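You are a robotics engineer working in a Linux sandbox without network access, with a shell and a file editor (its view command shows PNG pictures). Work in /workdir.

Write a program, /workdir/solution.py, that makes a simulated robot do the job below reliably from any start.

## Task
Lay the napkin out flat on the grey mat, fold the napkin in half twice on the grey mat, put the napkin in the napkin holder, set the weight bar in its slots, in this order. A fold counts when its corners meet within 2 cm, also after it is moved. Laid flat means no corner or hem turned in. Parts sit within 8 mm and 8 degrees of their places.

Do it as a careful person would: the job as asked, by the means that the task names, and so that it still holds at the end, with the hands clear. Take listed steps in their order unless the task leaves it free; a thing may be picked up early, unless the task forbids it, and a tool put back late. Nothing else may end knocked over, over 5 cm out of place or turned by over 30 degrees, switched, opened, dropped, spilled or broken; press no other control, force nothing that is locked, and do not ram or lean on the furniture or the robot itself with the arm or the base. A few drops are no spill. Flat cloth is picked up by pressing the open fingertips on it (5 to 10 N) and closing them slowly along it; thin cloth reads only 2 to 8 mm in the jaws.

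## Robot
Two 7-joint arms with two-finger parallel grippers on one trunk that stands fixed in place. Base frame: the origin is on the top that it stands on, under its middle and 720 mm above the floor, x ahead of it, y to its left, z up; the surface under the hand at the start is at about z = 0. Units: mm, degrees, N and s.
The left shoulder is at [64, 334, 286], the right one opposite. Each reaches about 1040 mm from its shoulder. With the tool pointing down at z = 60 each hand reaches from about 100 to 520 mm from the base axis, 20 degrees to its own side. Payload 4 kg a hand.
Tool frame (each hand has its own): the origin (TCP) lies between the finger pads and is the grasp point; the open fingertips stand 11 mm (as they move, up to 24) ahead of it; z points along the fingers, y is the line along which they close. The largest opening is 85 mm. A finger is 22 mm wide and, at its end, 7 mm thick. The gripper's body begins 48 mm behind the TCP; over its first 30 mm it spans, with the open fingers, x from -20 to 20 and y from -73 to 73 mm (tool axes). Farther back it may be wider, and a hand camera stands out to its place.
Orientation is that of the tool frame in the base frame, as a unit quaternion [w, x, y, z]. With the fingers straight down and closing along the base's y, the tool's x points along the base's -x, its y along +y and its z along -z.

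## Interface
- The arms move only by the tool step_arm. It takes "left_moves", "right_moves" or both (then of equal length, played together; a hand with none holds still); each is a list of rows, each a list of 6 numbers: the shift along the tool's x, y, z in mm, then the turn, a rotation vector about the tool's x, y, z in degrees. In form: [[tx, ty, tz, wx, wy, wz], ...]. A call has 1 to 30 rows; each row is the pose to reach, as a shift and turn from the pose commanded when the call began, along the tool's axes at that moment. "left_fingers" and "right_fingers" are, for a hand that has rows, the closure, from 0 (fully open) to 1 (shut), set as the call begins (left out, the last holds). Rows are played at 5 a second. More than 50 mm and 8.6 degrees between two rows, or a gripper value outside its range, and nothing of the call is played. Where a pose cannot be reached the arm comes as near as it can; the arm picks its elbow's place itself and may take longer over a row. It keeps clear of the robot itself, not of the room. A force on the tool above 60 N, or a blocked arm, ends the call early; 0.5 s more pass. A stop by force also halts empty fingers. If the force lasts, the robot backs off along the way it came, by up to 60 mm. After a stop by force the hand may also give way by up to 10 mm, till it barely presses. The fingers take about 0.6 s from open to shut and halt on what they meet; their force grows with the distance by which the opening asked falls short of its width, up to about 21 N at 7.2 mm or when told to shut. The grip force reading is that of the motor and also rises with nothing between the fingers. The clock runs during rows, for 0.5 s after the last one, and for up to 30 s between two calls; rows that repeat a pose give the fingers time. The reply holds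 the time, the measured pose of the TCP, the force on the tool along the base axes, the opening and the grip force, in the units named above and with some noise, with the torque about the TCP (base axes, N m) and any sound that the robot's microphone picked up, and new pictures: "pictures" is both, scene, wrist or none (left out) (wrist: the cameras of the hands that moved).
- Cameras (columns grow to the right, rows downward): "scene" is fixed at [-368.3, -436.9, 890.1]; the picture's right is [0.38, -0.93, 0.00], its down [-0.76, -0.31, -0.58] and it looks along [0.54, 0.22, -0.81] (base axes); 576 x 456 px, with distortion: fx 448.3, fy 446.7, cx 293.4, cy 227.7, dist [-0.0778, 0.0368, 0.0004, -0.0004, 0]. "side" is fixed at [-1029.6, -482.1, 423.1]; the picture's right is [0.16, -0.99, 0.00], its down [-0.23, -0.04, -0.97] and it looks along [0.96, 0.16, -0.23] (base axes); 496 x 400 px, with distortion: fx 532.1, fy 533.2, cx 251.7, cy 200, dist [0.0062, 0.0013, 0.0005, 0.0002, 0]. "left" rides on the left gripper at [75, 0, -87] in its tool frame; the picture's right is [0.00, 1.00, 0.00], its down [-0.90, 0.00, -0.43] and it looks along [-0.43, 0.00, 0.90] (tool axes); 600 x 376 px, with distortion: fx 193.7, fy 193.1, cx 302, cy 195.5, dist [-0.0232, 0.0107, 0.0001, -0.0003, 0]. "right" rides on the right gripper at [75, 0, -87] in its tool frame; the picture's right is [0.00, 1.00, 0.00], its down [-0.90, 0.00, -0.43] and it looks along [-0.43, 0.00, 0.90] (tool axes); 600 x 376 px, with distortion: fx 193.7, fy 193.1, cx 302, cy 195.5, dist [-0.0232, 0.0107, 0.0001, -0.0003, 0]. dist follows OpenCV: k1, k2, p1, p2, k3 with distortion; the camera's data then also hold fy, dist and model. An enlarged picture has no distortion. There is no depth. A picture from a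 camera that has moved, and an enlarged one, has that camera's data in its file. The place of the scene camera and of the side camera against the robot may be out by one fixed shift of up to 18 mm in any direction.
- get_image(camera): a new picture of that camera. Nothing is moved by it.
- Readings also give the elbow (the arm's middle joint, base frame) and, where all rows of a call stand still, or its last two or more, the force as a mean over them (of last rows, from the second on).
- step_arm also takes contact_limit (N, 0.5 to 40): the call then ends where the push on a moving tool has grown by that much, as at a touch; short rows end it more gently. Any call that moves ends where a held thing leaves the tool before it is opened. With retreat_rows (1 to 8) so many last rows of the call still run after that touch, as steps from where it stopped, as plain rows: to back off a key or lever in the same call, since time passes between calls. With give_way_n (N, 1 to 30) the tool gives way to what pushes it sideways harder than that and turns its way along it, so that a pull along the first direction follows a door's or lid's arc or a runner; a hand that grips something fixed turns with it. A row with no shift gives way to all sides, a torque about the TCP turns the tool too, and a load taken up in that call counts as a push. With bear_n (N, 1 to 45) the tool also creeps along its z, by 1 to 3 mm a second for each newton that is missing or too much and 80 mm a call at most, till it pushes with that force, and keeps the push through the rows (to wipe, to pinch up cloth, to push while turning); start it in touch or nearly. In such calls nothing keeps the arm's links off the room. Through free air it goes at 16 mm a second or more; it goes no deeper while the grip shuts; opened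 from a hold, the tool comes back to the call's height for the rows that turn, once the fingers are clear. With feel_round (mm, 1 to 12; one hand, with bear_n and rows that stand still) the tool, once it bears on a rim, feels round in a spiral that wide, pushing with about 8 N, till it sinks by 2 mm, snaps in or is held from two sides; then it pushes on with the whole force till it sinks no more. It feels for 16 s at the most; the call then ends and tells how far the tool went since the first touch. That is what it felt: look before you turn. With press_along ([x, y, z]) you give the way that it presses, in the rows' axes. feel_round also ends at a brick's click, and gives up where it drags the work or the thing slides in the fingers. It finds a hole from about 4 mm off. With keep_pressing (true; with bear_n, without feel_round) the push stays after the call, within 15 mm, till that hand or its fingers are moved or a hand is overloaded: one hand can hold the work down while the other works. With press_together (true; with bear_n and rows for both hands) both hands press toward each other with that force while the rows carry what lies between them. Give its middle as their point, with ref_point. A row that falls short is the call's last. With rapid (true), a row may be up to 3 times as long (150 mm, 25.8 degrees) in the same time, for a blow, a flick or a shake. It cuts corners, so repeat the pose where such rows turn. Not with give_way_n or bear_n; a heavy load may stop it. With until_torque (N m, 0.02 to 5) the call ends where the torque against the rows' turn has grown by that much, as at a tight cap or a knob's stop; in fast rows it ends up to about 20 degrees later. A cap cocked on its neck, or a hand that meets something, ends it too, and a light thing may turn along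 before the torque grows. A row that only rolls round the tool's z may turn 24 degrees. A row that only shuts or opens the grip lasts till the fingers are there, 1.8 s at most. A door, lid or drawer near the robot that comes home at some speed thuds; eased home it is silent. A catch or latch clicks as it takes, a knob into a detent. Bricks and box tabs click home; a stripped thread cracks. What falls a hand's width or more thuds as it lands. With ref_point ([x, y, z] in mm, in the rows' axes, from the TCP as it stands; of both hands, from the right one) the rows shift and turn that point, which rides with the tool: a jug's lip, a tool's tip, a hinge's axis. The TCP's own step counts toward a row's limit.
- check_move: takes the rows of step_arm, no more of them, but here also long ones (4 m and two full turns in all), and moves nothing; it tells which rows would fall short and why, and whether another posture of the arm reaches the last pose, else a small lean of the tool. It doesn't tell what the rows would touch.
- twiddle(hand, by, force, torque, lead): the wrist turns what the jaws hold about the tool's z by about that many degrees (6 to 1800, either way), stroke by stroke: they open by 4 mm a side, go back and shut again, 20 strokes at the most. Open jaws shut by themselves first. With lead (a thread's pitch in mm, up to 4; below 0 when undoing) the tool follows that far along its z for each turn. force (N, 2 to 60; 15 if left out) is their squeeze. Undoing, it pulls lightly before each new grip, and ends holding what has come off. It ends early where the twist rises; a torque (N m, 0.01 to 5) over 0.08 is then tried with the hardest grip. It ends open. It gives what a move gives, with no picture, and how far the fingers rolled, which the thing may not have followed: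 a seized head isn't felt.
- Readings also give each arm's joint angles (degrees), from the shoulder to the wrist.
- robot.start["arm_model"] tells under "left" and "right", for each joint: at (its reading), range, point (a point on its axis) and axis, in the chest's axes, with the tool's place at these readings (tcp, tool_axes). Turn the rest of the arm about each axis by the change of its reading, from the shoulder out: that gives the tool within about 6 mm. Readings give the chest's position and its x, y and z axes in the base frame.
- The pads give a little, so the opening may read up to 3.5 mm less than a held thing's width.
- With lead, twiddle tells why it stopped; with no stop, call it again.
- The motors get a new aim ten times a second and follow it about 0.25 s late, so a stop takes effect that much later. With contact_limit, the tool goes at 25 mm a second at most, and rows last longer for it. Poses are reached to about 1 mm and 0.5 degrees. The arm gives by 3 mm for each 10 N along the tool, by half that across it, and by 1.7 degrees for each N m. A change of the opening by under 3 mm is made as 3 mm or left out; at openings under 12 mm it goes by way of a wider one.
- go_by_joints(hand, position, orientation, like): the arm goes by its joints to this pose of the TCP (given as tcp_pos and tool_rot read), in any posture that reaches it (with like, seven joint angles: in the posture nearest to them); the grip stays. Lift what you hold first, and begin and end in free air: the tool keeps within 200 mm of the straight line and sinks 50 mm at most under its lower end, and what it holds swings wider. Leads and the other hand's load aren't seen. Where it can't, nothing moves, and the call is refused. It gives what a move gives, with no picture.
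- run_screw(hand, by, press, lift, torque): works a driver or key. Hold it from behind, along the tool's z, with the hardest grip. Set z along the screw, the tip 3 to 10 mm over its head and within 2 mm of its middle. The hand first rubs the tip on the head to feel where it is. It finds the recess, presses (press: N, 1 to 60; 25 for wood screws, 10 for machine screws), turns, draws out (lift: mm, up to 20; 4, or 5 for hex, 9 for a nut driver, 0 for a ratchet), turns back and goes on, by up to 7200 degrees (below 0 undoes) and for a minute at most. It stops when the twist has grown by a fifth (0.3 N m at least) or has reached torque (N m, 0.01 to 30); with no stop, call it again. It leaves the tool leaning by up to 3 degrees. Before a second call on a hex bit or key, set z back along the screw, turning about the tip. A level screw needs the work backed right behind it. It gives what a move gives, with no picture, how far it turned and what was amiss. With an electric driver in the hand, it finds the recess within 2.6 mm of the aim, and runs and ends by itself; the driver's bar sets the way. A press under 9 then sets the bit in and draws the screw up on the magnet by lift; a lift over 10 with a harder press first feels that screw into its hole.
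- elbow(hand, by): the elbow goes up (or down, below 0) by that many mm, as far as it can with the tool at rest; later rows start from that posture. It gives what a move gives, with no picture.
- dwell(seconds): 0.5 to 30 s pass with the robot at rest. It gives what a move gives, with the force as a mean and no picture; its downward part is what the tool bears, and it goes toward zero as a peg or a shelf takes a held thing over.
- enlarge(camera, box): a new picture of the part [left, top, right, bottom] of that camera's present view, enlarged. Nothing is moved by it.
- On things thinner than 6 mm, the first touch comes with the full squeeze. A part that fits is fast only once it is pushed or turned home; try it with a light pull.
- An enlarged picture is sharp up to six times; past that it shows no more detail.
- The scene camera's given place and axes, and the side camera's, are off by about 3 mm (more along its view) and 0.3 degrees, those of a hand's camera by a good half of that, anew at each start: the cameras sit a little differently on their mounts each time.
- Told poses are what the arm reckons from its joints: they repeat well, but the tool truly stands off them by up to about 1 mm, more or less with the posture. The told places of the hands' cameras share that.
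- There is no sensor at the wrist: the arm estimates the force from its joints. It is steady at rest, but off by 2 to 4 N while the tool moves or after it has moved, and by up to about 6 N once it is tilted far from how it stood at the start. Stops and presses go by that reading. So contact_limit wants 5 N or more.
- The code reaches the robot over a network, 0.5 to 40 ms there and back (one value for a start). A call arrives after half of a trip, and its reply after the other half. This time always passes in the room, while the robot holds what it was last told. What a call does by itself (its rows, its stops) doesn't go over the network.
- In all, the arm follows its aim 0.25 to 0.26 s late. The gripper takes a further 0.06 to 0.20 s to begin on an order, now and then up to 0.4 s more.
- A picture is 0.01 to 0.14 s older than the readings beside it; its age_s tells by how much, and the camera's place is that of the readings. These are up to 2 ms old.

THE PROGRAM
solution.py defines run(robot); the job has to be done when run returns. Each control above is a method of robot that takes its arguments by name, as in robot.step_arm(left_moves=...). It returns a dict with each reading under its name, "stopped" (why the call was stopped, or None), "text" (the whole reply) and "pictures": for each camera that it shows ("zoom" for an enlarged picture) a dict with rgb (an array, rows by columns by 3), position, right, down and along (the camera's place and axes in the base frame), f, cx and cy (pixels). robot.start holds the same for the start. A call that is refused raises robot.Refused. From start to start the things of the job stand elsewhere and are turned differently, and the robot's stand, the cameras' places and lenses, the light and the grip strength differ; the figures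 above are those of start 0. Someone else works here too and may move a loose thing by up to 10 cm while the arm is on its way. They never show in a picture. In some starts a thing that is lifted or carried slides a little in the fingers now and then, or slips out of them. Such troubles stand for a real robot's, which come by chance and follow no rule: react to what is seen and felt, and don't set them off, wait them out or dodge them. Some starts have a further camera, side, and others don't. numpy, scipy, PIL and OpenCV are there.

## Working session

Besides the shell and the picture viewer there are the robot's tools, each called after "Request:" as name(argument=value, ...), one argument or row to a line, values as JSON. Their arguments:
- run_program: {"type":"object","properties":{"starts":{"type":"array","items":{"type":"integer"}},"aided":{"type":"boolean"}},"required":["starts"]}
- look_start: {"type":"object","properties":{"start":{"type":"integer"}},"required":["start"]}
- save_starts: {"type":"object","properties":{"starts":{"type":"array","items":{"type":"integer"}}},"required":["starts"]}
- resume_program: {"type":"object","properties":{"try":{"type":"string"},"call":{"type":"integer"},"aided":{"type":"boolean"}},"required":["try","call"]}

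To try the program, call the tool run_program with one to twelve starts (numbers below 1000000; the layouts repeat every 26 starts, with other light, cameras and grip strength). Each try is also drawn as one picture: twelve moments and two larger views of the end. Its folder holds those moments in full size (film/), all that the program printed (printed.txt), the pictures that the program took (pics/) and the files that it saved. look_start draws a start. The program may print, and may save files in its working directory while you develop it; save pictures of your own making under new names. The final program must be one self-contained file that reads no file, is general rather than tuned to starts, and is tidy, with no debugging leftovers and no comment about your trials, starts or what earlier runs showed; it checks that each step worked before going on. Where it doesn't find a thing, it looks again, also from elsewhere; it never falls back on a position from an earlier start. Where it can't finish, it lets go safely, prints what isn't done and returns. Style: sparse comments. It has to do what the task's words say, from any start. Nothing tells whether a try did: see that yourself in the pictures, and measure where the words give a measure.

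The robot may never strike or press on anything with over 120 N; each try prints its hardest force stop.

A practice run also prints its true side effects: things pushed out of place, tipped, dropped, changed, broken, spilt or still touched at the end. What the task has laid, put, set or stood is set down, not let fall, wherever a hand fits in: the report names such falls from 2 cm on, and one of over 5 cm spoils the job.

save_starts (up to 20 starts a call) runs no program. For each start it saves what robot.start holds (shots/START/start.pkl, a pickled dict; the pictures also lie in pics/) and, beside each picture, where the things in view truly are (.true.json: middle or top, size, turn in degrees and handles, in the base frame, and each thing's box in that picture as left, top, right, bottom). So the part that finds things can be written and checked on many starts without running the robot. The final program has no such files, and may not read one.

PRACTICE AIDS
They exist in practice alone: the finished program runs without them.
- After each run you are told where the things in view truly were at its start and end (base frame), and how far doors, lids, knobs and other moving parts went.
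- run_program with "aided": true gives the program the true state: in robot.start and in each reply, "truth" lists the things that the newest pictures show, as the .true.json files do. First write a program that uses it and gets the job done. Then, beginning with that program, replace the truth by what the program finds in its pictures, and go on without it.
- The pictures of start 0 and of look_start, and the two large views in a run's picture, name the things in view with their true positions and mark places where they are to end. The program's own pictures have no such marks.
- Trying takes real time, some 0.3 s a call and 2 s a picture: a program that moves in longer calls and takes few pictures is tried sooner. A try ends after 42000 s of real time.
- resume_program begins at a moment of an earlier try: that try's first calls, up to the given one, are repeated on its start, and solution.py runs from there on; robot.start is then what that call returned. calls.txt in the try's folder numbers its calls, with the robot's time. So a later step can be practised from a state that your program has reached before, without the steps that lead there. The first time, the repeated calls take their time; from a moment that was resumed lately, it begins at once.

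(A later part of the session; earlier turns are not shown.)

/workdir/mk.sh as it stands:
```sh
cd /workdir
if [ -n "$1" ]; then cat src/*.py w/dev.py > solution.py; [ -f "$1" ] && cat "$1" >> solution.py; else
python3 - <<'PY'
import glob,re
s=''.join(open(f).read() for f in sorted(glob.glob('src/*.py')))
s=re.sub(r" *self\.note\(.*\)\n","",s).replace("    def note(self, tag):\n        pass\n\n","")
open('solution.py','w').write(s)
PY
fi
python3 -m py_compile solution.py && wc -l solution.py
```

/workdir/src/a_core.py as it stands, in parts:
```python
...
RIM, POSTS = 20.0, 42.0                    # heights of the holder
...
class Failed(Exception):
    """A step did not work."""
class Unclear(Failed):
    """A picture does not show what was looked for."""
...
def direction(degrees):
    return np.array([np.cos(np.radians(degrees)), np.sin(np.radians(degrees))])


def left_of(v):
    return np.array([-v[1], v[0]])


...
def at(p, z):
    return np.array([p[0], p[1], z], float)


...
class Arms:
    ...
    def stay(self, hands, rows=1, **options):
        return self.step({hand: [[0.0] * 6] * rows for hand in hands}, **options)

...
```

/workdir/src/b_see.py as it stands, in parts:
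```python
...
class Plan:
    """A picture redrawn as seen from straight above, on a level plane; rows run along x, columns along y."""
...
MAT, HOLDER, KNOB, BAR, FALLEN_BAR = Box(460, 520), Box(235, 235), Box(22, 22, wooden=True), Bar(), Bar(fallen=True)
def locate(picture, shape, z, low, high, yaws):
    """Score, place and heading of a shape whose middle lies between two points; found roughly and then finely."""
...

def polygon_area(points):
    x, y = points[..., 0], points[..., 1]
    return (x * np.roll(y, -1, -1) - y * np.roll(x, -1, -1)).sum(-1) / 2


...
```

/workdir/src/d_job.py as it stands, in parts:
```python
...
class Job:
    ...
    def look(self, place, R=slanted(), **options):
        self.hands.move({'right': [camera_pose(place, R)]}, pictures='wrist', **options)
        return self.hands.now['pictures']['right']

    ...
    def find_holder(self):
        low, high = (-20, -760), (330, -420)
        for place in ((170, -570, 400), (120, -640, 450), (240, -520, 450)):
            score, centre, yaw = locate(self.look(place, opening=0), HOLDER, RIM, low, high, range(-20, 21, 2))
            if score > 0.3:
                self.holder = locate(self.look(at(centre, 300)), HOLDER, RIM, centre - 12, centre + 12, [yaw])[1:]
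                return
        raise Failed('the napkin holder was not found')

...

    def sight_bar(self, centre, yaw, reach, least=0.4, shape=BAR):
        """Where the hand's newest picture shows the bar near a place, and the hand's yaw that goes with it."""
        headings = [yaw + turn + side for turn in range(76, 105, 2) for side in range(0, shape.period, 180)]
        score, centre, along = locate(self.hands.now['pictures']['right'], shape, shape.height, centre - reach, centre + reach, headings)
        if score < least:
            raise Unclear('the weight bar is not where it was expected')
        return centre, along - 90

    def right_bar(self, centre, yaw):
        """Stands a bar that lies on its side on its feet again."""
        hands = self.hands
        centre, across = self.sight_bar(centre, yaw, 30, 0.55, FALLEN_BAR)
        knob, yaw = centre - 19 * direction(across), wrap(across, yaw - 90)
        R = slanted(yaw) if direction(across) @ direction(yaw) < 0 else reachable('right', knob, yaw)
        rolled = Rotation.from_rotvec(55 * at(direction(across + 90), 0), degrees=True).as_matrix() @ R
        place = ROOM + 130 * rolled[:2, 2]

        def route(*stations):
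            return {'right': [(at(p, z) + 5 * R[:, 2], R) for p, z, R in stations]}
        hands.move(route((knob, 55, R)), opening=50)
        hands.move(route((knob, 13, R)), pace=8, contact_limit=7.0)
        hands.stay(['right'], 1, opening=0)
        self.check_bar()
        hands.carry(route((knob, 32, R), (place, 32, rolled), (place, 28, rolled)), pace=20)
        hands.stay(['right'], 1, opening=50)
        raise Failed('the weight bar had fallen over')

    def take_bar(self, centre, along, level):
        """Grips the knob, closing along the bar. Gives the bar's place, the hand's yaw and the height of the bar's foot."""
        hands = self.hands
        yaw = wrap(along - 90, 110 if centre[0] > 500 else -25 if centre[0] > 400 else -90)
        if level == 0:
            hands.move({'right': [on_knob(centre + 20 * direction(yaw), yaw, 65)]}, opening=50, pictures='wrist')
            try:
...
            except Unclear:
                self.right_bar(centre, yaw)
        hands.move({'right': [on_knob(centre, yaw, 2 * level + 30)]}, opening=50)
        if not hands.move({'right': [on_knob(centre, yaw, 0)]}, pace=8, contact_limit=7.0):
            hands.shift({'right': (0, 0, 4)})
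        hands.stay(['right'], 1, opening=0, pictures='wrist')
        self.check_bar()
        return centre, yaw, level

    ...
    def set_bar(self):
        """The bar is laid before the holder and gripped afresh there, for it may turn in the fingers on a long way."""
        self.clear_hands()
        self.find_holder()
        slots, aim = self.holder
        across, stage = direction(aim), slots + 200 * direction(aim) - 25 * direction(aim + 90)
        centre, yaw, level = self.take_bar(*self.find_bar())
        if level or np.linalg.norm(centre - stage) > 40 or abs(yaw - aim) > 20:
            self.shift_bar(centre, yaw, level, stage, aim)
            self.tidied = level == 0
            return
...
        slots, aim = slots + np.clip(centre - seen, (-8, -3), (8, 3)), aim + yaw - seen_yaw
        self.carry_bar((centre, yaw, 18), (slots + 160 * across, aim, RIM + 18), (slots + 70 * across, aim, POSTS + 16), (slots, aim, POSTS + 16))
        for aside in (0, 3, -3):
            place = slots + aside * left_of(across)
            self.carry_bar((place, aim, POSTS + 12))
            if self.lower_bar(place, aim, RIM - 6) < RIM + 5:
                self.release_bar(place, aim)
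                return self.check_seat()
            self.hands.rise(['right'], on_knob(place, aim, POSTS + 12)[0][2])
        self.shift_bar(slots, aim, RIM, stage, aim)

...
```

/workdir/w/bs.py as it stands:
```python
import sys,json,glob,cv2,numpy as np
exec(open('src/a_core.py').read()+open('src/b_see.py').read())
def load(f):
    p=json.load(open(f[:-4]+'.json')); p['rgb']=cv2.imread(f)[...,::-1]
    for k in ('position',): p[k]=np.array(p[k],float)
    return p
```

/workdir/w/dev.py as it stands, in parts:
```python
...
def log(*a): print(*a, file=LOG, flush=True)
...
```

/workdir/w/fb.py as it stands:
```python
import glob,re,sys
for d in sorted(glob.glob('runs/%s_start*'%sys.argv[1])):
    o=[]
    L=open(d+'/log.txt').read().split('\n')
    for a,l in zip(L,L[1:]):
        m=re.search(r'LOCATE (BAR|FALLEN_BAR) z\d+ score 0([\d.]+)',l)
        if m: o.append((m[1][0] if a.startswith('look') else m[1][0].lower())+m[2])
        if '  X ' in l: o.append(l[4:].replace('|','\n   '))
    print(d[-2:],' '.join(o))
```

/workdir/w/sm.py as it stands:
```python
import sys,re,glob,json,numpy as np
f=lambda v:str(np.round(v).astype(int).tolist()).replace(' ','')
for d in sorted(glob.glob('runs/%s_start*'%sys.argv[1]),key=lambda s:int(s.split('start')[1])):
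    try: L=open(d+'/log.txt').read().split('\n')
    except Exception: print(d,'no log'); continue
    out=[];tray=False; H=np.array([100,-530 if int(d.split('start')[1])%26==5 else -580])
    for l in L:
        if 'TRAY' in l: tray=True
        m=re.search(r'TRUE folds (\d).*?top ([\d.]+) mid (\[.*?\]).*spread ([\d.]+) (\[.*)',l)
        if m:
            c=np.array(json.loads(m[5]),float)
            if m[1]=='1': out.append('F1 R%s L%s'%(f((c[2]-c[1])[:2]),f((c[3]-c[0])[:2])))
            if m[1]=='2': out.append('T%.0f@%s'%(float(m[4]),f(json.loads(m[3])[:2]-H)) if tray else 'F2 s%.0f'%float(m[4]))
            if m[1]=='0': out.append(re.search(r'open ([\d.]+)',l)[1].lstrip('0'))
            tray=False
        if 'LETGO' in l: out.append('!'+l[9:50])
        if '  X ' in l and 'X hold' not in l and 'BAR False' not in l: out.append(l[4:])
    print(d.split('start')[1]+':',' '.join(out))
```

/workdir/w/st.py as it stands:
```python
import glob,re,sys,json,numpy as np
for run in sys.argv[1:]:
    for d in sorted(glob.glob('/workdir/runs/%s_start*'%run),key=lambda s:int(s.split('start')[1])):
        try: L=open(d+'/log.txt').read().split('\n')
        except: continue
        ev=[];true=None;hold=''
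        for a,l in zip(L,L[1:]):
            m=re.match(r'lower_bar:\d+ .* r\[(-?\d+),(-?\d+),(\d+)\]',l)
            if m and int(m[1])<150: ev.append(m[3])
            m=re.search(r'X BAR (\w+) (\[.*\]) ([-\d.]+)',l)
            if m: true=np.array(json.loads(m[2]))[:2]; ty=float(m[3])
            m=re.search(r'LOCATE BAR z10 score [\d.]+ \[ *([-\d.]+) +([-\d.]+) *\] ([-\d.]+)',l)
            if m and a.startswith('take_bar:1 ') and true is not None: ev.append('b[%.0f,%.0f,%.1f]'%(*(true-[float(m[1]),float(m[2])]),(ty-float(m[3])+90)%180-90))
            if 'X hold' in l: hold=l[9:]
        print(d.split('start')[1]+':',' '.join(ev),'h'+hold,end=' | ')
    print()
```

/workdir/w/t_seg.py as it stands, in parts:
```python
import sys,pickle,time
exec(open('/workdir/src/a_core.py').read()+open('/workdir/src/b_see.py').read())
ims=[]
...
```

View /workdir/w/m0.png

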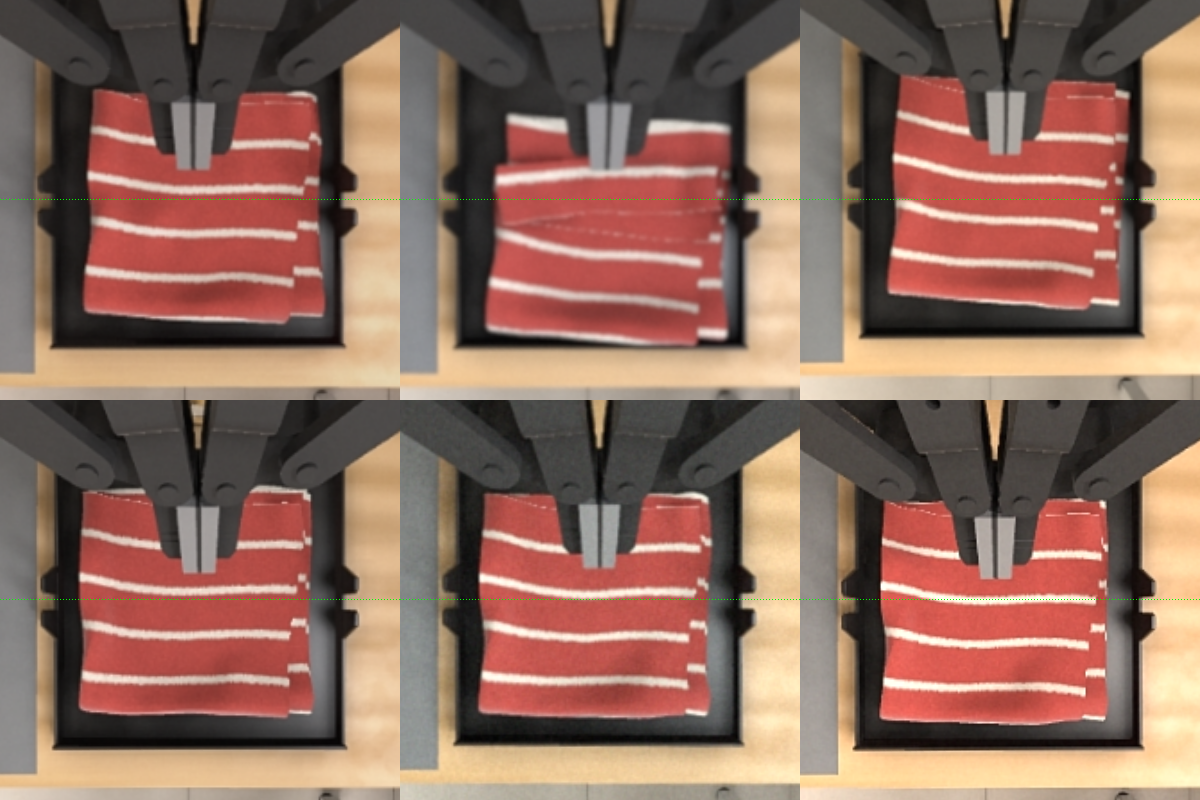

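```bash
cd /workdir && cat > w/hs.py <<'PY'
exec(open('w/bs.py').read())
import re
def posts(picture, centre, yaw):
    plan = Plan(picture, centre - 140, centre + 140, POSTS, 0.5)
    ahead, aside = ((plan.xy - centre) @ direction(yaw + turn) for turn in (0, 90))
    out=[]
    for side in (1, -1):
        band = (np.abs(ahead) < 40) & (np.abs(aside - side * 114) < 3)
        light = plan.rgb[band][:, 0]
        out.append(ahead[band][light < np.percentile(light, (10, 90)).mean()].mean())
    return out
R=[]
for run in (181,185,187,191):
    for d in sorted(glob.glob('/workdir/runs/%s_start*'%run)):
        try: L=open(d+'/log.txt').read().split('\n')
        except: continue
        true=None;b=None;c=None
        for a,l in zip(L,L[1:]):
            m=re.search(r'X BAR (\w+) (\[.*\]) ([-\d.]+)',l)
            if m: true=np.array(json.loads(m[2]))[:2]
            if 'LETGO' in l: true=None
            m=re.search(r'LOCATE BAR z10 score [\d.]+ \[ *([-\d.]+) +([-\d.]+) *\] ([-\d.]+)',l)
            if m and a.startswith('take_bar:1 ') and true is not None and b is None: b=true-[float(m[1]),float(m[2])]; cs=c-[float(m[1]),float(m[2])]
            elif m: c=np.array([float(m[1]),float(m[2])])
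        H=np.array([100,-530 if int(d.split('start')[1])%26==5 else -580])
        fs=[f for f in sorted(glob.glob(d+'/pics/*right.png')) if np.linalg.norm(np.array(json.load(open(f[:-4]+'.json'))['position'])-[*H,300])<9]
        if b is None or not fs: continue
        p=load(fs[min(2,len(fs)-1)]); _,cen,yaw=locate(p,HOLDER,RIM,H-12,H+12,[0]); o=posts(p,cen,yaw)
        R.append([b[0],100-cen[0],100-cen[0]-np.mean(o),np.degrees((o[0]-o[1])/228)-yaw,yaw,H[1]-cen[1],cs[1]])
R=np.array(R); print(len(R))
for n,v in (('box-b',R[:,1]-R[:,0]),('posts-b',R[:,2]-R[:,0]),('postyaw',R[:,3]),('boxyaw',R[:,4]),('y none',R[:,5]),('y clip3',R[:,5]-np.clip(R[:,6],-3,3)),('y .3',R[:,5]-.3*R[:,6]),('y .5',R[:,5]-.5*R[:,6])): print(n,'%.2f sd %.2f [%.1f %.1f]'%(v.mean(),v.std(),v.min(),v.max()))
PY
python3 w/hs.py
```

```text
20
box-b 0.65 sd 1.48 [-2.1 3.5]
posts-b -0.77 sd 0.85 [-2.1 0.8]
postyaw 0.15 sd 0.12 [-0.0 0.4]
boxyaw 0.00 sd 0.00 [0.0 0.0]
y none 0.42 sd 1.30 [-1.9 2.9]
y clip3 0.84 sd 1.68 [-2.9 3.9]
y .3 0.63 sd 1.19 [-1.7 2.7]
y .5 0.77 sd 1.32 [-1.6 3.0]
```

```bash
cd /workdir && python3 - <<'PY'
p='/workdir/src/b_see.py'; s=open(p).read()
s=s.replace('''def polygon_area(points):''','''def between_posts(picture, centre, yaw):
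    """The holder's middle, told by the posts that flank its slots and stand out dark beside the rim."""
    plan = Plan(picture, centre - 140, centre + 140, POSTS, 0.5)
    ahead, aside = ((plan.xy - centre) @ direction(yaw + turn) for turn in (0, 90))
    shifts = []
    for side in (1, -1):
        band = (np.abs(ahead) < 40) & (np.abs(aside - side * 114) < 3)
        light = plan.rgb[band][:, 0]
        shifts.append(ahead[band][light <= np.percentile(light, (10, 90)).mean()].mean())
    return centre + np.clip(np.mean(shifts), -5, 5) * direction(yaw)


def polygon_area(points):''')
open(p,'w').write(s)
p='/workdir/src/d_job.py'; s=open(p).read()
s=s.replace('''                self.holder = locate(self.look(at(centre, 300)), HOLDER, RIM, centre - 12, centre + 12, [yaw])[1:]
''','''                picture = self.look(at(centre, 300))
                _, centre, yaw = locate(picture, HOLDER, RIM, centre - 12, centre + 12, [yaw])
                self.holder = between_posts(picture, centre, yaw), yaw
''')
s=s.replace("slots + np.clip(centre - seen, (-8, -3), (8, 3)), aim","slots + ((centre - seen) @ across - 0.7) * across, aim")
s=s.replace('''        for aside in (0, 3, -3):
            place = slots + aside * left_of(across)
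''','''        for ahead, aside in ((0, 0), (3, 0), (-3, 0), (0, 3), (0, -3)):
            place = slots + ahead * across + aside * left_of(across)
''')
open(p,'w').write(s)
PY
cat > w/e21.py <<'PY'

_init = Job.__init__
def init_(self, robot):
    _init(self, robot); self.folds = 2; self.parked = self.stowed = self.tidied = True
Job.__init__ = init_
def tidy_(self): self.tidied = True
Job.tidy = tidy_
PY
sh mk.sh w/e21.py
```

```text
1467 solution.py
```

Request:
run_program(
  starts=[139,148,151,155,95,5],
  aided=true,
)

```text
start 139: the program ran to its end; ended at 63 s after 30 calls; force stops 0; side effects: none; picture: runs/194_start139/film.png
truly, at the start (base frame, mm): napkin middle [263.0, -126.0, 12.0], its own corners [[169.0, 49.0, 1.0], [106.0, -214.0, 1.0], [229.0, -245.0, 19.0], [394.0, 11.0, 32.0]], 51% lying open; grey mat top [182.0, -180.0, 0.0], turned -90.0 degrees; napkin holder top [100.0, -580.0, 4.0], turned -90.0 degrees; weight bar middle [274.0, -534.0, 17.0], turned -89.0 degrees; napkin holder middle [100.0, -580.0, 21.0], turned -90.0 degrees
truly, at the end (base frame, mm): napkin middle [263.0, -126.0, 12.0], its own corners [[169.0, 49.0, 1.0], [106.0, -214.0, 1.0], [229.0, -245.0, 19.0], [394.0, 11.0, 32.0]], 51% lying open; grey mat top [182.0, -180.0, 0.0], turned -90.0 degrees; napkin holder top [100.0, -580.0, 4.0], turned -90.0 degrees; weight bar middle [99.0, -583.0, 35.0], turned -90.0 degrees; napkin holder middle [100.0, -580.0, 21.0], turned -90.0 degrees

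start 148: the program ran to its end; ended at 35 s after 16 calls; force stops 0; side effects: none; picture: runs/194_start148/film.png
truly, at the start (base frame, mm): napkin middle [263.0, -122.0, 10.0], its own corners [[116.0, 21.0, 1.0], [142.0, -254.0, 1.0], [280.0, -261.0, 6.0], [336.0, 53.0, 28.0]], 55% lying open; grey mat top [182.0, -180.0, 0.0], turned -90.0 degrees; napkin holder top [100.0, -580.0, 4.0], turned -90.0 degrees; weight bar middle [272.0, -606.0, 17.0], turned -97.0 degrees; napkin holder middle [100.0, -580.0, 21.0], turned -90.0 degrees
truly, at the end (base frame, mm): napkin middle [263.0, -122.0, 10.0], its own corners [[116.0, 21.0, 1.0], [142.0, -254.0, 1.0], [280.0, -261.0, 6.0], [336.0, 53.0, 28.0]], 55% lying open; grey mat top [182.0, -180.0, 0.0], turned -90.0 degrees; napkin holder top [100.0, -580.0, 4.0], turned -90.0 degrees; weight bar middle [99.0, -581.0, 35.0], turned -90.0 degrees; napkin holder middle [100.0, -580.0, 21.0], turned -90.0 degrees

start 151: the program ran to its end; ended at 121 s after 58 calls; force stops 0; side effects: none; picture: runs/194_start151/film.png
truly, at the start (base frame, mm): napkin middle [215.0, -169.0, 11.0], its own corners [[146.0, 22.0, 1.0], [54.0, -237.0, 1.0], [178.0, -331.0, 14.0], [307.0, -50.0, 4.0]], 51% lying open; grey mat top [182.0, -180.0, 0.0], turned -90.0 degrees; napkin holder top [100.0, -580.0, 4.0], turned -90.0 degrees; weight bar middle [275.0, -540.0, 17.0], turned -88.0 degrees; napkin holder middle [100.0, -580.0, 21.0], turned -90.0 degrees
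truly, at the end (base frame, mm): napkin middle [215.0, -169.0, 11.0], its own corners [[146.0, 22.0, 1.0], [54.0, -237.0, 1.0], [178.0, -331.0, 14.0], [307.0, -50.0, 4.0]], 51% lying open; grey mat top [182.0, -180.0, 0.0], turned -90.0 degrees; napkin holder top [100.0, -580.0, 4.0], turned -90.0 degrees; weight bar middle [99.0, -580.0, 35.0], turned -90.0 degrees; napkin holder middle [100.0, -580.0, 21.0], turned -90.0 degrees

start 155: the program ran to its end; ended at 142 s after 68 calls; force stops 0; side effects: none; picture: runs/194_start155/film.png
truly, at the start (base frame, mm): napkin middle [247.0, -68.0, 10.0], its own corners [[165.0, 106.0, 1.0], [92.0, -159.0, 2.0], [211.0, -177.0, 2.0], [344.0, 56.0, 4.0]], 53% lying open; grey mat top [182.0, -180.0, 0.0], turned -90.0 degrees; napkin holder top [100.0, -580.0, 4.0], turned -90.0 degrees; weight bar middle [290.0, -459.0, 17.0], turned -103.0 degrees
truly, at the end (base frame, mm): napkin middle [247.0, -68.0, 10.0], its own corners [[165.0, 106.0, 1.0], [92.0, -159.0, 2.0], [211.0, -177.0, 2.0], [344.0, 56.0, 4.0]], 53% lying open; grey mat top [182.0, -180.0, 0.0], turned -90.0 degrees; napkin holder top [100.0, -580.0, 4.0], turned -90.0 degrees; weight bar middle [100.0, -581.0, 35.0], turned -90.0 degrees; napkin holder middle [100.0, -580.0, 21.0], turned -90.0 degrees

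start 95: the program ran to its end; ended at 63 s after 30 calls; force stops 0; side effects: none; picture: runs/194_start95/film.png
truly, at the start (base frame, mm): napkin middle [255.0, -62.0, 9.0], its own corners [[172.0, 120.0, 8.0], [97.0, -141.0, 1.0], [232.0, -210.0, 8.0], [345.0, 53.0, 9.0]], 54% lying open; grey mat top [182.0, -180.0, 0.0], turned -90.0 degrees; napkin holder top [100.0, -580.0, 4.0], turned -90.0 degrees; weight bar middle [300.0, -514.0, 17.0], turned -86.0 degrees
truly, at the end (base frame, mm): napkin middle [255.0, -62.0, 9.0], its own corners [[172.0, 120.0, 8.0], [97.0, -141.0, 1.0], [232.0, -210.0, 8.0], [345.0, 53.0, 9.0]], 54% lying open; grey mat top [182.0, -180.0, 0.0], turned -90.0 degrees; napkin holder top [100.0, -580.0, 4.0], turned -90.0 degrees; weight bar middle [101.0, -581.0, 35.0], turned -90.0 degrees; napkin holder middle [100.0, -580.0, 21.0], turned -90.0 degrees

start 5: the program ran to its end; ended at 64 s after 30 calls; force stops 0; side effects: none; picture: runs/194_start5/film.png
truly, at the start (base frame, mm): napkin middle [235.0, -65.0, 12.0], its own corners [[85.0, 71.0, 14.0], [97.0, -201.0, 1.0], [256.0, -192.0, 2.0], [367.0, 108.0, 3.0]], 56% lying open; grey mat top [182.0, -130.0, 0.0], turned -90.0 degrees; napkin holder top [100.0, -530.0, 4.0], turned -90.0 degrees; weight bar middle [296.0, -474.0, 17.0], turned -77.0 degrees; napkin holder middle [100.0, -530.0, 21.0], turned -90.0 degrees
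truly, at the end (base frame, mm): napkin middle [235.0, -65.0, 12.0], its own corners [[85.0, 71.0, 14.0], [97.0, -201.0, 1.0], [256.0, -192.0, 2.0], [367.0, 108.0, 3.0]], 56% lying open; grey mat top [182.0, -130.0, 0.0], turned -90.0 degrees; napkin holder top [100.0, -530.0, 4.0], turned -90.0 degrees; weight bar middle [101.0, -533.0, 35.0], turned -90.0 degrees; napkin holder middle [100.0, -530.0, 21.0], turned -90.0 degrees
```

```bash
cd /workdir && python3 w/st.py 194; python3 w/sm.py 194; python3 w/fb.py 194 | cut -c1-330
```

```text
5: b[-0,6,0.5] 34 h[-1.9,3.1] | 95: b[-1,-5,1.0] 33 h[-3.8,1.5] | 139: b[1,-4,0.5] 34 h[1.2,1.9] | 148: 34 h[1.4,0.3] | 151: b[-0,-8,0.0] b[0,-8,0.5] 33 h[0.7,0.3] | 155: b[-3,-4,0.8] 34 h[-3.9,1.1] | 
5: BAR True [101.0,-533.0,35.0] -90.0 0
95: BAR True [101.0,-581.0,35.0] -90.0 0
139: BAR True [99.0,-583.0,35.0] -90.0 0
148: BAR True [99.0,-581.0,35.0] -90.0 0
151: !the fingers are empty BAR True [99.0,-580.0,35.0] -90.0 0
155: !the weight bar is not in the fingers !the weight bar is not in the fingers BAR True [100.0,-581.0,35.0] -90.0 0
39 B.79 b.81 BAR False [300.0,-607.0,17.0] -89.0 0 hold [1.4,2.3] B.85 b.80 b.78 b.52 b.52 BAR True [99.0,-583.0,35.0] -90.0 0 hold [1.2,1.9]
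48 B.95 b.94 b.78 b.58 b.63 BAR True [99.0,-581.0,35.0] -90.0 0 hold [1.4,0.3]
51 B.92 b.88 BAR False [300.0,-603.0,17.0] -91.0 0 hold [0.8,-0.5] B.96 b.84 b.88 B.94 b.85 BAR False [299.0,-604.0,17.0] -90.0 0 hold [0.6,-0.5] B.98 b.90 b.86 b.57 b.56 BAR True [99.0,-580.0,35.0] -90.0 0 hold [0.7,0.3]
55 B.91 b.82 BAR False [302.0,-606.0,17.0] -90.0 0 hold [-3.8,1.1] B.81 b.68 B.80 b.59 f.70 B.93 b.94 BAR False [300.0,-606.0,17.0] -89.0 0 hold [-4.2,1.1] B.84 b.69 b.58 b.67 b.69 BAR True [100.0,-581.0,35.0] -90.0 0 hold [-3.9,1.1]
t5 B.87 b.94 BAR False [301.0,-557.0,17.0] -89.0 0 hold [-2.4,3.5] B.76 b.90 b.81 b.74 b.76 BAR True [101.0,-533.0,35.0] -90.0 0 hold [-1.9,3.1]
95 B.79 b.86 BAR False [302.0,-608.0,17.0] -89.0 0 hold [-3.7,1.9] B.82 b.77 b.59 b.57 b.57 BAR True [101.0,-581.0,35.0] -90.0 0 hold [-3.8,1.5]
```

```bash
cd /workdir && python3 - <<'PY'
p='/workdir/src/d_job.py'; s=open(p).read()
old=s[s.index("    def sight_bar(self"):s.index("        knob, yaw = centre - 19")]
new='''    def sight_bar(self, centre, yaw, reach, shape=BAR):
        """How well and where the hand's newest picture shows the bar near a place, and the heading across it."""
        headings = [yaw + turn + side for turn in range(76, 105, 2) for side in range(0, shape.period, 180)]
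        score, centre, along = locate(self.hands.now['pictures']['right'], shape, shape.height, centre - reach, centre + reach, headings)
        return score, centre, along - 90

    def right_bar(self, centre, across, yaw):
        """Stands a bar that lies on its side on its feet again."""
        hands = self.hands
'''
s=s.replace(old,new)
s=s.replace('''        hands.stay(['right'], 1, opening=50)
        raise Failed('the weight bar had fallen over')
''','''        hands.stay(['right'], 1, opening=50)
''')
s=s.replace('''            try:
                centre, yaw = self.sight_bar(centre, yaw, 40, 0.6)
            except Unclear:
                self.right_bar(centre, yaw)
''','''            fallen, *lying = self.sight_bar(centre, yaw, 30, FALLEN_BAR)
            upright, centre, yaw = self.sight_bar(centre, yaw, 40)
            if fallen > max(upright, 0.4) + 0.3:
                self.right_bar(*lying, yaw)
                raise Failed('the weight bar had fallen over')
            if upright < 0.4:
                raise Unclear('the weight bar is not where it was expected')
''')
s=s.replace('''        seen, seen_yaw = self.sight_bar(centre, yaw, 8)
        slots, aim = slots + ((centre - seen) @ across - 0.7) * across, aim + yaw - seen_yaw
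''','''        score, seen, seen_yaw = self.sight_bar(centre, yaw, 8)
        if score > 0.4:
            slots, aim = slots + ((centre - seen) @ across - 0.7) * across, aim + yaw - seen_yaw
''')
open(p,'w').write(s)
PY
echo 10 > w/variant.txt; sh mk.sh w/e19.py
```

```text
1496 solution.py
```

Request:
run_program(
  starts=[5,95,155,148],
  aided=true,
)

```text
start 5: the program ran to its end; ended at 248 s after 111 calls; force stops 0; side effects: none; picture: runs/195_start5/film.png
truly, at the start (base frame, mm): napkin middle [235.0, -65.0, 12.0], its own corners [[85.0, 71.0, 14.0], [97.0, -201.0, 1.0], [256.0, -192.0, 2.0], [367.0, 108.0, 3.0]], 56% lying open; grey mat top [182.0, -130.0, 0.0], turned -90.0 degrees; napkin holder top [100.0, -530.0, 4.0], turned -90.0 degrees; weight bar middle [296.0, -474.0, 17.0], turned -77.0 degrees; napkin holder middle [100.0, -530.0, 21.0], turned -90.0 degrees
truly, at the end (base frame, mm): napkin middle [235.0, -65.0, 12.0], its own corners [[85.0, 71.0, 14.0], [97.0, -201.0, 1.0], [256.0, -192.0, 2.0], [367.0, 108.0, 3.0]], 56% lying open; grey mat top [182.0, -130.0, 0.0], turned -90.0 degrees; napkin holder top [100.0, -530.0, 4.0], turned -90.0 degrees; weight bar middle [382.0, -595.0, 17.0], turned 96.0 degrees; napkin holder middle [100.0, -530.0, 21.0], turned -90.0 degrees

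start 95: the program ran to its end; ended at 95 s after 51 calls; force stops 0; side effects: none; picture: runs/195_start95/film.png
truly, at the start (base frame, mm): napkin middle [255.0, -62.0, 9.0], its own corners [[172.0, 120.0, 8.0], [97.0, -141.0, 1.0], [232.0, -210.0, 8.0], [345.0, 53.0, 9.0]], 54% lying open; grey mat top [182.0, -180.0, 0.0], turned -90.0 degrees; napkin holder top [100.0, -580.0, 4.0], turned -90.0 degrees; weight bar middle [300.0, -514.0, 17.0], turned -86.0 degrees
truly, at the end (base frame, mm): napkin middle [255.0, -62.0, 9.0], its own corners [[172.0, 120.0, 8.0], [97.0, -141.0, 1.0], [232.0, -210.0, 8.0], [345.0, 53.0, 9.0]], 54% lying open; grey mat top [182.0, -180.0, 0.0], turned -90.0 degrees; napkin holder top [100.0, -580.0, 4.0], turned -90.0 degrees; weight bar middle [398.0, -547.0, 17.0], turned -80.0 degrees; napkin holder middle [100.0, -580.0, 21.0], turned -90.0 degrees; fittings case leaflet middle [404.0, -480.0, -172.0], turned -90.0 degrees

start 155: the program ran to its end; ended at 247 s after 111 calls; force stops 0; side effects: none; picture: runs/195_start155/film.png
truly, at the start (base frame, mm): napkin middle [247.0, -68.0, 10.0], its own corners [[165.0, 106.0, 1.0], [92.0, -159.0, 2.0], [211.0, -177.0, 2.0], [344.0, 56.0, 4.0]], 53% lying open; grey mat top [182.0, -180.0, 0.0], turned -90.0 degrees; napkin holder top [100.0, -580.0, 4.0], turned -90.0 degrees; weight bar middle [290.0, -459.0, 17.0], turned -103.0 degrees
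truly, at the end (base frame, mm): napkin middle [247.0, -68.0, 10.0], its own corners [[165.0, 106.0, 1.0], [92.0, -159.0, 2.0], [211.0, -177.0, 2.0], [344.0, 56.0, 4.0]], 53% lying open; grey mat top [182.0, -180.0, 0.0], turned -90.0 degrees; napkin holder top [100.0, -580.0, 4.0], turned -90.0 degrees; weight bar middle [370.0, -568.0, 17.0], turned 90.0 degrees; napkin holder middle [100.0, -580.0, 21.0], turned -90.0 degrees; fittings case leaflet middle [404.0, -480.0, -172.0], turned -90.0 degrees

start 148: the program ran to its end; ended at 241 s after 111 calls; force stops 0; side effects: none; picture: runs/195_start148/film.png
truly, at the start (base frame, mm): napkin middle [263.0, -122.0, 10.0], its own corners [[116.0, 21.0, 1.0], [142.0, -254.0, 1.0], [280.0, -261.0, 6.0], [336.0, 53.0, 28.0]], 55% lying open; grey mat top [182.0, -180.0, 0.0], turned -90.0 degrees; napkin holder top [100.0, -580.0, 4.0], turned -90.0 degrees; weight bar middle [272.0, -606.0, 17.0], turned -97.0 degrees; napkin holder middle [100.0, -580.0, 21.0], turned -90.0 degrees
truly, at the end (base frame, mm): napkin middle [263.0, -122.0, 10.0], its own corners [[116.0, 21.0, 1.0], [142.0, -254.0, 1.0], [280.0, -261.0, 6.0], [336.0, 53.0, 28.0]], 55% lying open; grey mat top [182.0, -180.0, 0.0], turned -90.0 degrees; napkin holder top [100.0, -580.0, 4.0], turned -90.0 degrees; weight bar middle [517.0, -577.0, 17.0], turned 85.0 degrees; fittings case leaflet middle [404.0, -480.0, -172.0], turned -90.0 degrees; napkin holder middle [100.0, -580.0, 21.0], turned -90.0 degrees
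```

```bash
cd /workdir && python3 w/fb.py 195; python3 - <<'PY'
import re,glob,ast
s=''.join(open(f).read() for f in sorted(glob.glob('/workdir/src/*.py')))
for n in set(re.findall(r'def (\w+)',s))|set(re.findall(r'\b[A-Z_]{3,}\b',s)):
    if len(re.findall(r'\b%s\b'%n,s))<2: print('unused',n)
print([len(l) for l in s.split('\n') if len(l)>125])
PY
```

```text
48 B.92 f.81 b.87 
   LAID [([265,-616,13],-96.0,95)] B.32 B.30 B.32 F.94 f.93 b.33 ! ht bar had fallen over [([522,-577,17],-93.0,0)] B.94 f.82 b.97 
   LAID [([364,-611,13],92.0,95)] B.33 B.28 B.31 F.89 f.97 b.32 ! the fingers are empty [([383,-598,17],92.0,0)] B.93 f.88 b.91 
   LAID [([289,-593,13],84.0,95)] B.32 B.31 B.36 F.91 f.97 b.44 ! ht bar had fallen over [([517,-574,17],85.0,0)] B.87 f.78 b.95
55 B.85 f.60 b.82 
   LAID [([365,-610,13],-92.0,95)] B.31 B.29 B.31 F.91 f.97 b.37 ! ht bar had fallen over [([371,-567,17],-92.0,0)] B.73 f.69 b.80 
   LAID [([406,-529,13],-84.0,95)] B.36 B.32 B.30 F.82 f.91 b.41 ! ht bar had fallen over [([510,-566,17],-84.0,0)] B.80 f.71 b.74 
   LAID [([365,-610,13],90.0,95)] B.33 B.28 B.33 F.96 f.98 b.35 ! ht bar had fallen over [([370,-570,17],90.0,0)] B.78 f.69 b.80
t5 B.82 f.83 b.92 
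   LAID [([364,-609,13],-90.0,95)] B.34 B.31 B.33 F.90 f.96 b.34 ! ht bar had fallen over [([380,-570,17],-90.0,0)] B.86 f.79 b.94 
   LAID [([501,-578,14],97.0,90)] B.31 B.27 B.31 F.90 f.94 b.33 ! ht bar had fallen over [([419,-576,17],97.0,0)] B.82 f.82 b.88 
   LAID [([363,-609,14],95.0,90)] B.34 B.34 B.30 F.86 f.92 b.42 ! the fingers are empty [([382,-592,17],96.0,0)] B.91 f.82 b.92
95 B.75 f.74 b.78 setup the fingers are empty 
   LAID [([337,-528,17],-87.0,0)] B.82 f.76 b.78 setup the fingers are empty 
   LAID [([368,-541,17],-76.0,0)] B.80 f.84 b.81 setup the fingers are empty 
   LAID [([398,-549,17],-80.0,0)] B.84 f.81 b.68
unused MORPH_CLOSE
unused TCP
unused INTER_LINEAR
unused INTER_NEAREST
unused MORPH_ELLIPSE
unused CC_STAT_AREA
[136, 132, 130, 127, 143, 127, 127, 126, 142, 143, 137, 128, 133, 137, 137, 126, 152, 157, 133, 135, 137, 146, 133, 164]
```

```bash
cd /workdir && cat > w/ys.py <<'PY'
import glob,re,json,numpy as np
R=[]
for run in (187,191):
    for d in sorted(glob.glob('/workdir/runs/%s_start*'%run)):
        if '139' in d: continue
        L=open(d+'/log.txt').read().split('\n'); H=np.array([100,-530 if int(d.split('start')[1])%26==5 else -580])
        i=[k for k,l in enumerate(L) if 'X drift' in l][0]
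        seen=[l for l in L[:i] if 'SEEN' in l][-1]; c=np.array(json.loads(re.search(r'corners (\[.*?\]\])',seen)[1])).mean(0); sq=np.array(json.loads(re.search(r'square (\[.*?\]\])',seen)[1]))
        far=sq[3]+sq[2]-sq[0]-sq[1]; far=far/np.linalg.norm(far)
        t=[l for l in L[:i] if 'TRUE folds 2' in l][-1]; mid=np.array(json.loads(re.search(r'mid (\[.*?\])',t)[1]))[:2]
        h=[l for l in L[:i] if 'LOCATE HOLDER' in l][-1]; hy=float(re.search(r'\[ *([-\d.]+) +([-\d.]+)',h)[2])
        a,b=map(float,L[i].split()[-1].split('/'))
        e=[l for l in L[i:] if 'TRUE folds 2' in l][-1]; end=np.array(json.loads(re.search(r'mid (\[.*?\])',e)[1]))[:2]-H
        R.append([end[1],(c-mid)@far,hy-H[1],a,b,end[0]])
R=np.array(R); print(R.round(1).T); print(R.mean(0).round(1),R.std(0).round(1))
for cols in ([1],[2],[3],[1,2],[1,2,3],[1,2,3,4]):
    A=np.c_[R[:,cols],np.ones(len(R))]; k=np.linalg.lstsq(A,R[:,0],rcond=None)[0]; print(cols,k.round(2),(R[:,0]-A@k).std().round(2))
PY
python3 w/ys.py
```

```text
[[ 4.  -1.   3.   1.   0.   1.   0.   0.   1.  -8.  -6.   2.   1.   5.
  -6.   2.   4.  -2.  -6. ]
 [ 1.   1.8  1.9 -0.3 -4.8 -1.1 -2.  -1.7 -1.7  2.1  0.1 -2.3  3.3  0.8
   1.8  0.6  1.1 -2.4  0.2]
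 [-1.1 -2.3  0.9 -0.3 -0.3 -0.3 -1.1 -1.1 -1.9 -0.3 -1.1 -0.3  0.9  1.7
   0.5  0.9  1.7 -2.3 -1.1]
 [ 8.5  4.3  6.9  3.   2.4  4.9  5.4  1.7 -0.3  4.9  4.   3.7  5.3  4.1
   4.2  5.8  5.   4.3  8. ]
 [ 6.4  4.7  6.8  0.1 -2.   2.2  3.1 -1.  -1.9  3.1  1.4  2.3  3.4  2.5
   2.4  4.3  5.2  0.6  2.9]
 [-2.  -8.  -4.  -2.   1.   2.   1.  -5.  -6.  -1.  -5.   1.   5.  -1.
  -3.  -2.   3.  -4.   4. ]]
[-0.3 -0.1 -0.4  4.5  2.4 -1.4] [3.7 2.  1.2 2.  2.4 3.5]
[1] [-0.16 -0.28] 3.64
[2] [1.16 0.16] 3.39
[3] [ 0.01 -0.29] 3.65
[1, 2] [-0.53  1.51  0.24] 3.25
[1, 2, 3] [-0.57  1.51  0.08 -0.14] 3.25
[1, 2, 3, 4] [-1.33  1.23 -1.24  1.71  1.52] 2.68
```

```bash
cd /workdir && awk 'length>128 {print FILENAME":"FNR": "$0}' src/*.py
```

```text
src/a_core.py:173:         self.now = self.robot.go_by_joints(hand=hand, position=list(map(float, p - TIP * R[:, 2])), orientation=[w, x, y, z], like=like)
src/b_see.py:110:         rows = cv2.remap(self.stripes().astype(np.uint8), *cells.astype(np.float32).transpose(2, 0, 1)[::-1], cv2.INTER_NEAREST) > 0
src/b_see.py:199:             places = [-15 * v, -23 * v] if self.fallen else [end * 124.7 * u + arm * 10 * v for end in (1, -1) for arm in (1, -1)]
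src/b_see.py:268:         return np.all(np.abs(self.lengths - [width, depth] * 2) < slack) and np.ptp(diagonals) < 2 * slack and self.area > fill * width * depth
src/c_hands.py:103:         return {hand: (self.place(hand, p, each(ahead, hand), each(inset, hand)), tool(self.yaws[hand], heading(-self.out), each(lean, hand)))
src/c_hands.py:108:         return {hand: [(at(self.place(hand, p, each(ahead, hand)), each(z, hand)), tool(self.yaws[hand], heading(-self.out), each(lean, hand)))
src/d_job.py:32:         hands.move({hand: [(at(hands.tip(hand), max(hands.tip(hand)[2], 130)), hands.pose(hand)[1])] for hand in HANDS}, opening=OPENING)
src/d_job.py:135:         hands.move({'right': [ramp(middle, 3, 24)], 'left': [(at(grip - 4 * far, 12), tool(yaw))]}, opening={'left': 0, 'right': 24})
src/d_job.py:153:         hands.carry({'left': [(at(post - 30 * onward - 10 * far, 18), tool(yaw - 90, yaw, 12))], 'right': [ramp(middle, 6, 0)]}, pace=15)
src/d_job.py:188:                 self.take_corners(Edge(out, -left_of(out), dict.fromkeys(HANDS, heading(-out) + 90)), dict(zip(HANDS, cloth.square[:2])))
src/d_job.py:305:             return {hand: [(at(hinges[hand] - reach * direction(angle)[0] * onward, reach * direction(angle)[1]), tool(yaws[hand], yaw + 180, leans[i]))
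src/d_job.py:355:             return [at(centre - 78 * direction(yaw) + 2 * direction(yaw + 90) + x * direction(course) + y * direction(course + 90), z) for x, y, z in places]
src/d_job.py:356:         way = [at(grip - 8 * inward, 22), at(grip - 45 * inward, 32), *stations(yaw, (355, 300, 32), (375, 200, 32), (375, -70, 32))]
src/d_job.py:422:         score, knob, _ = locate(picture, KNOB, RIM + 32, np.maximum(near - 85, centre - 112), np.minimum(near + 85, centre + 112), [0])
src/d_job.py:430:         score, centre, along = locate(self.hands.now['pictures']['right'], shape, shape.height, centre - reach, centre + reach, headings)
src/d_job.py:518:         self.carry_bar((centre, yaw, 18), (slots + 160 * across, aim, RIM + 18), (slots + 70 * across, aim, POSTS + 16), (slots, aim, POSTS + 16))
src/d_job.py:532:         shown = locate(self.hands.now['pictures']['right'], BAR, RIM + 10, centre - 4, centre + 4, yaw + np.arange(88, 93))[0] > 0.38
src/d_job.py:547:         hands.move({hand: [((340, -60 + 60 * side, max(hands.tip(hand)[2], 140)), R), ((470, -40 + 90 * side, 130), R), ((620, -30 + 140 * side, 45), R)]}, pace=30)
```

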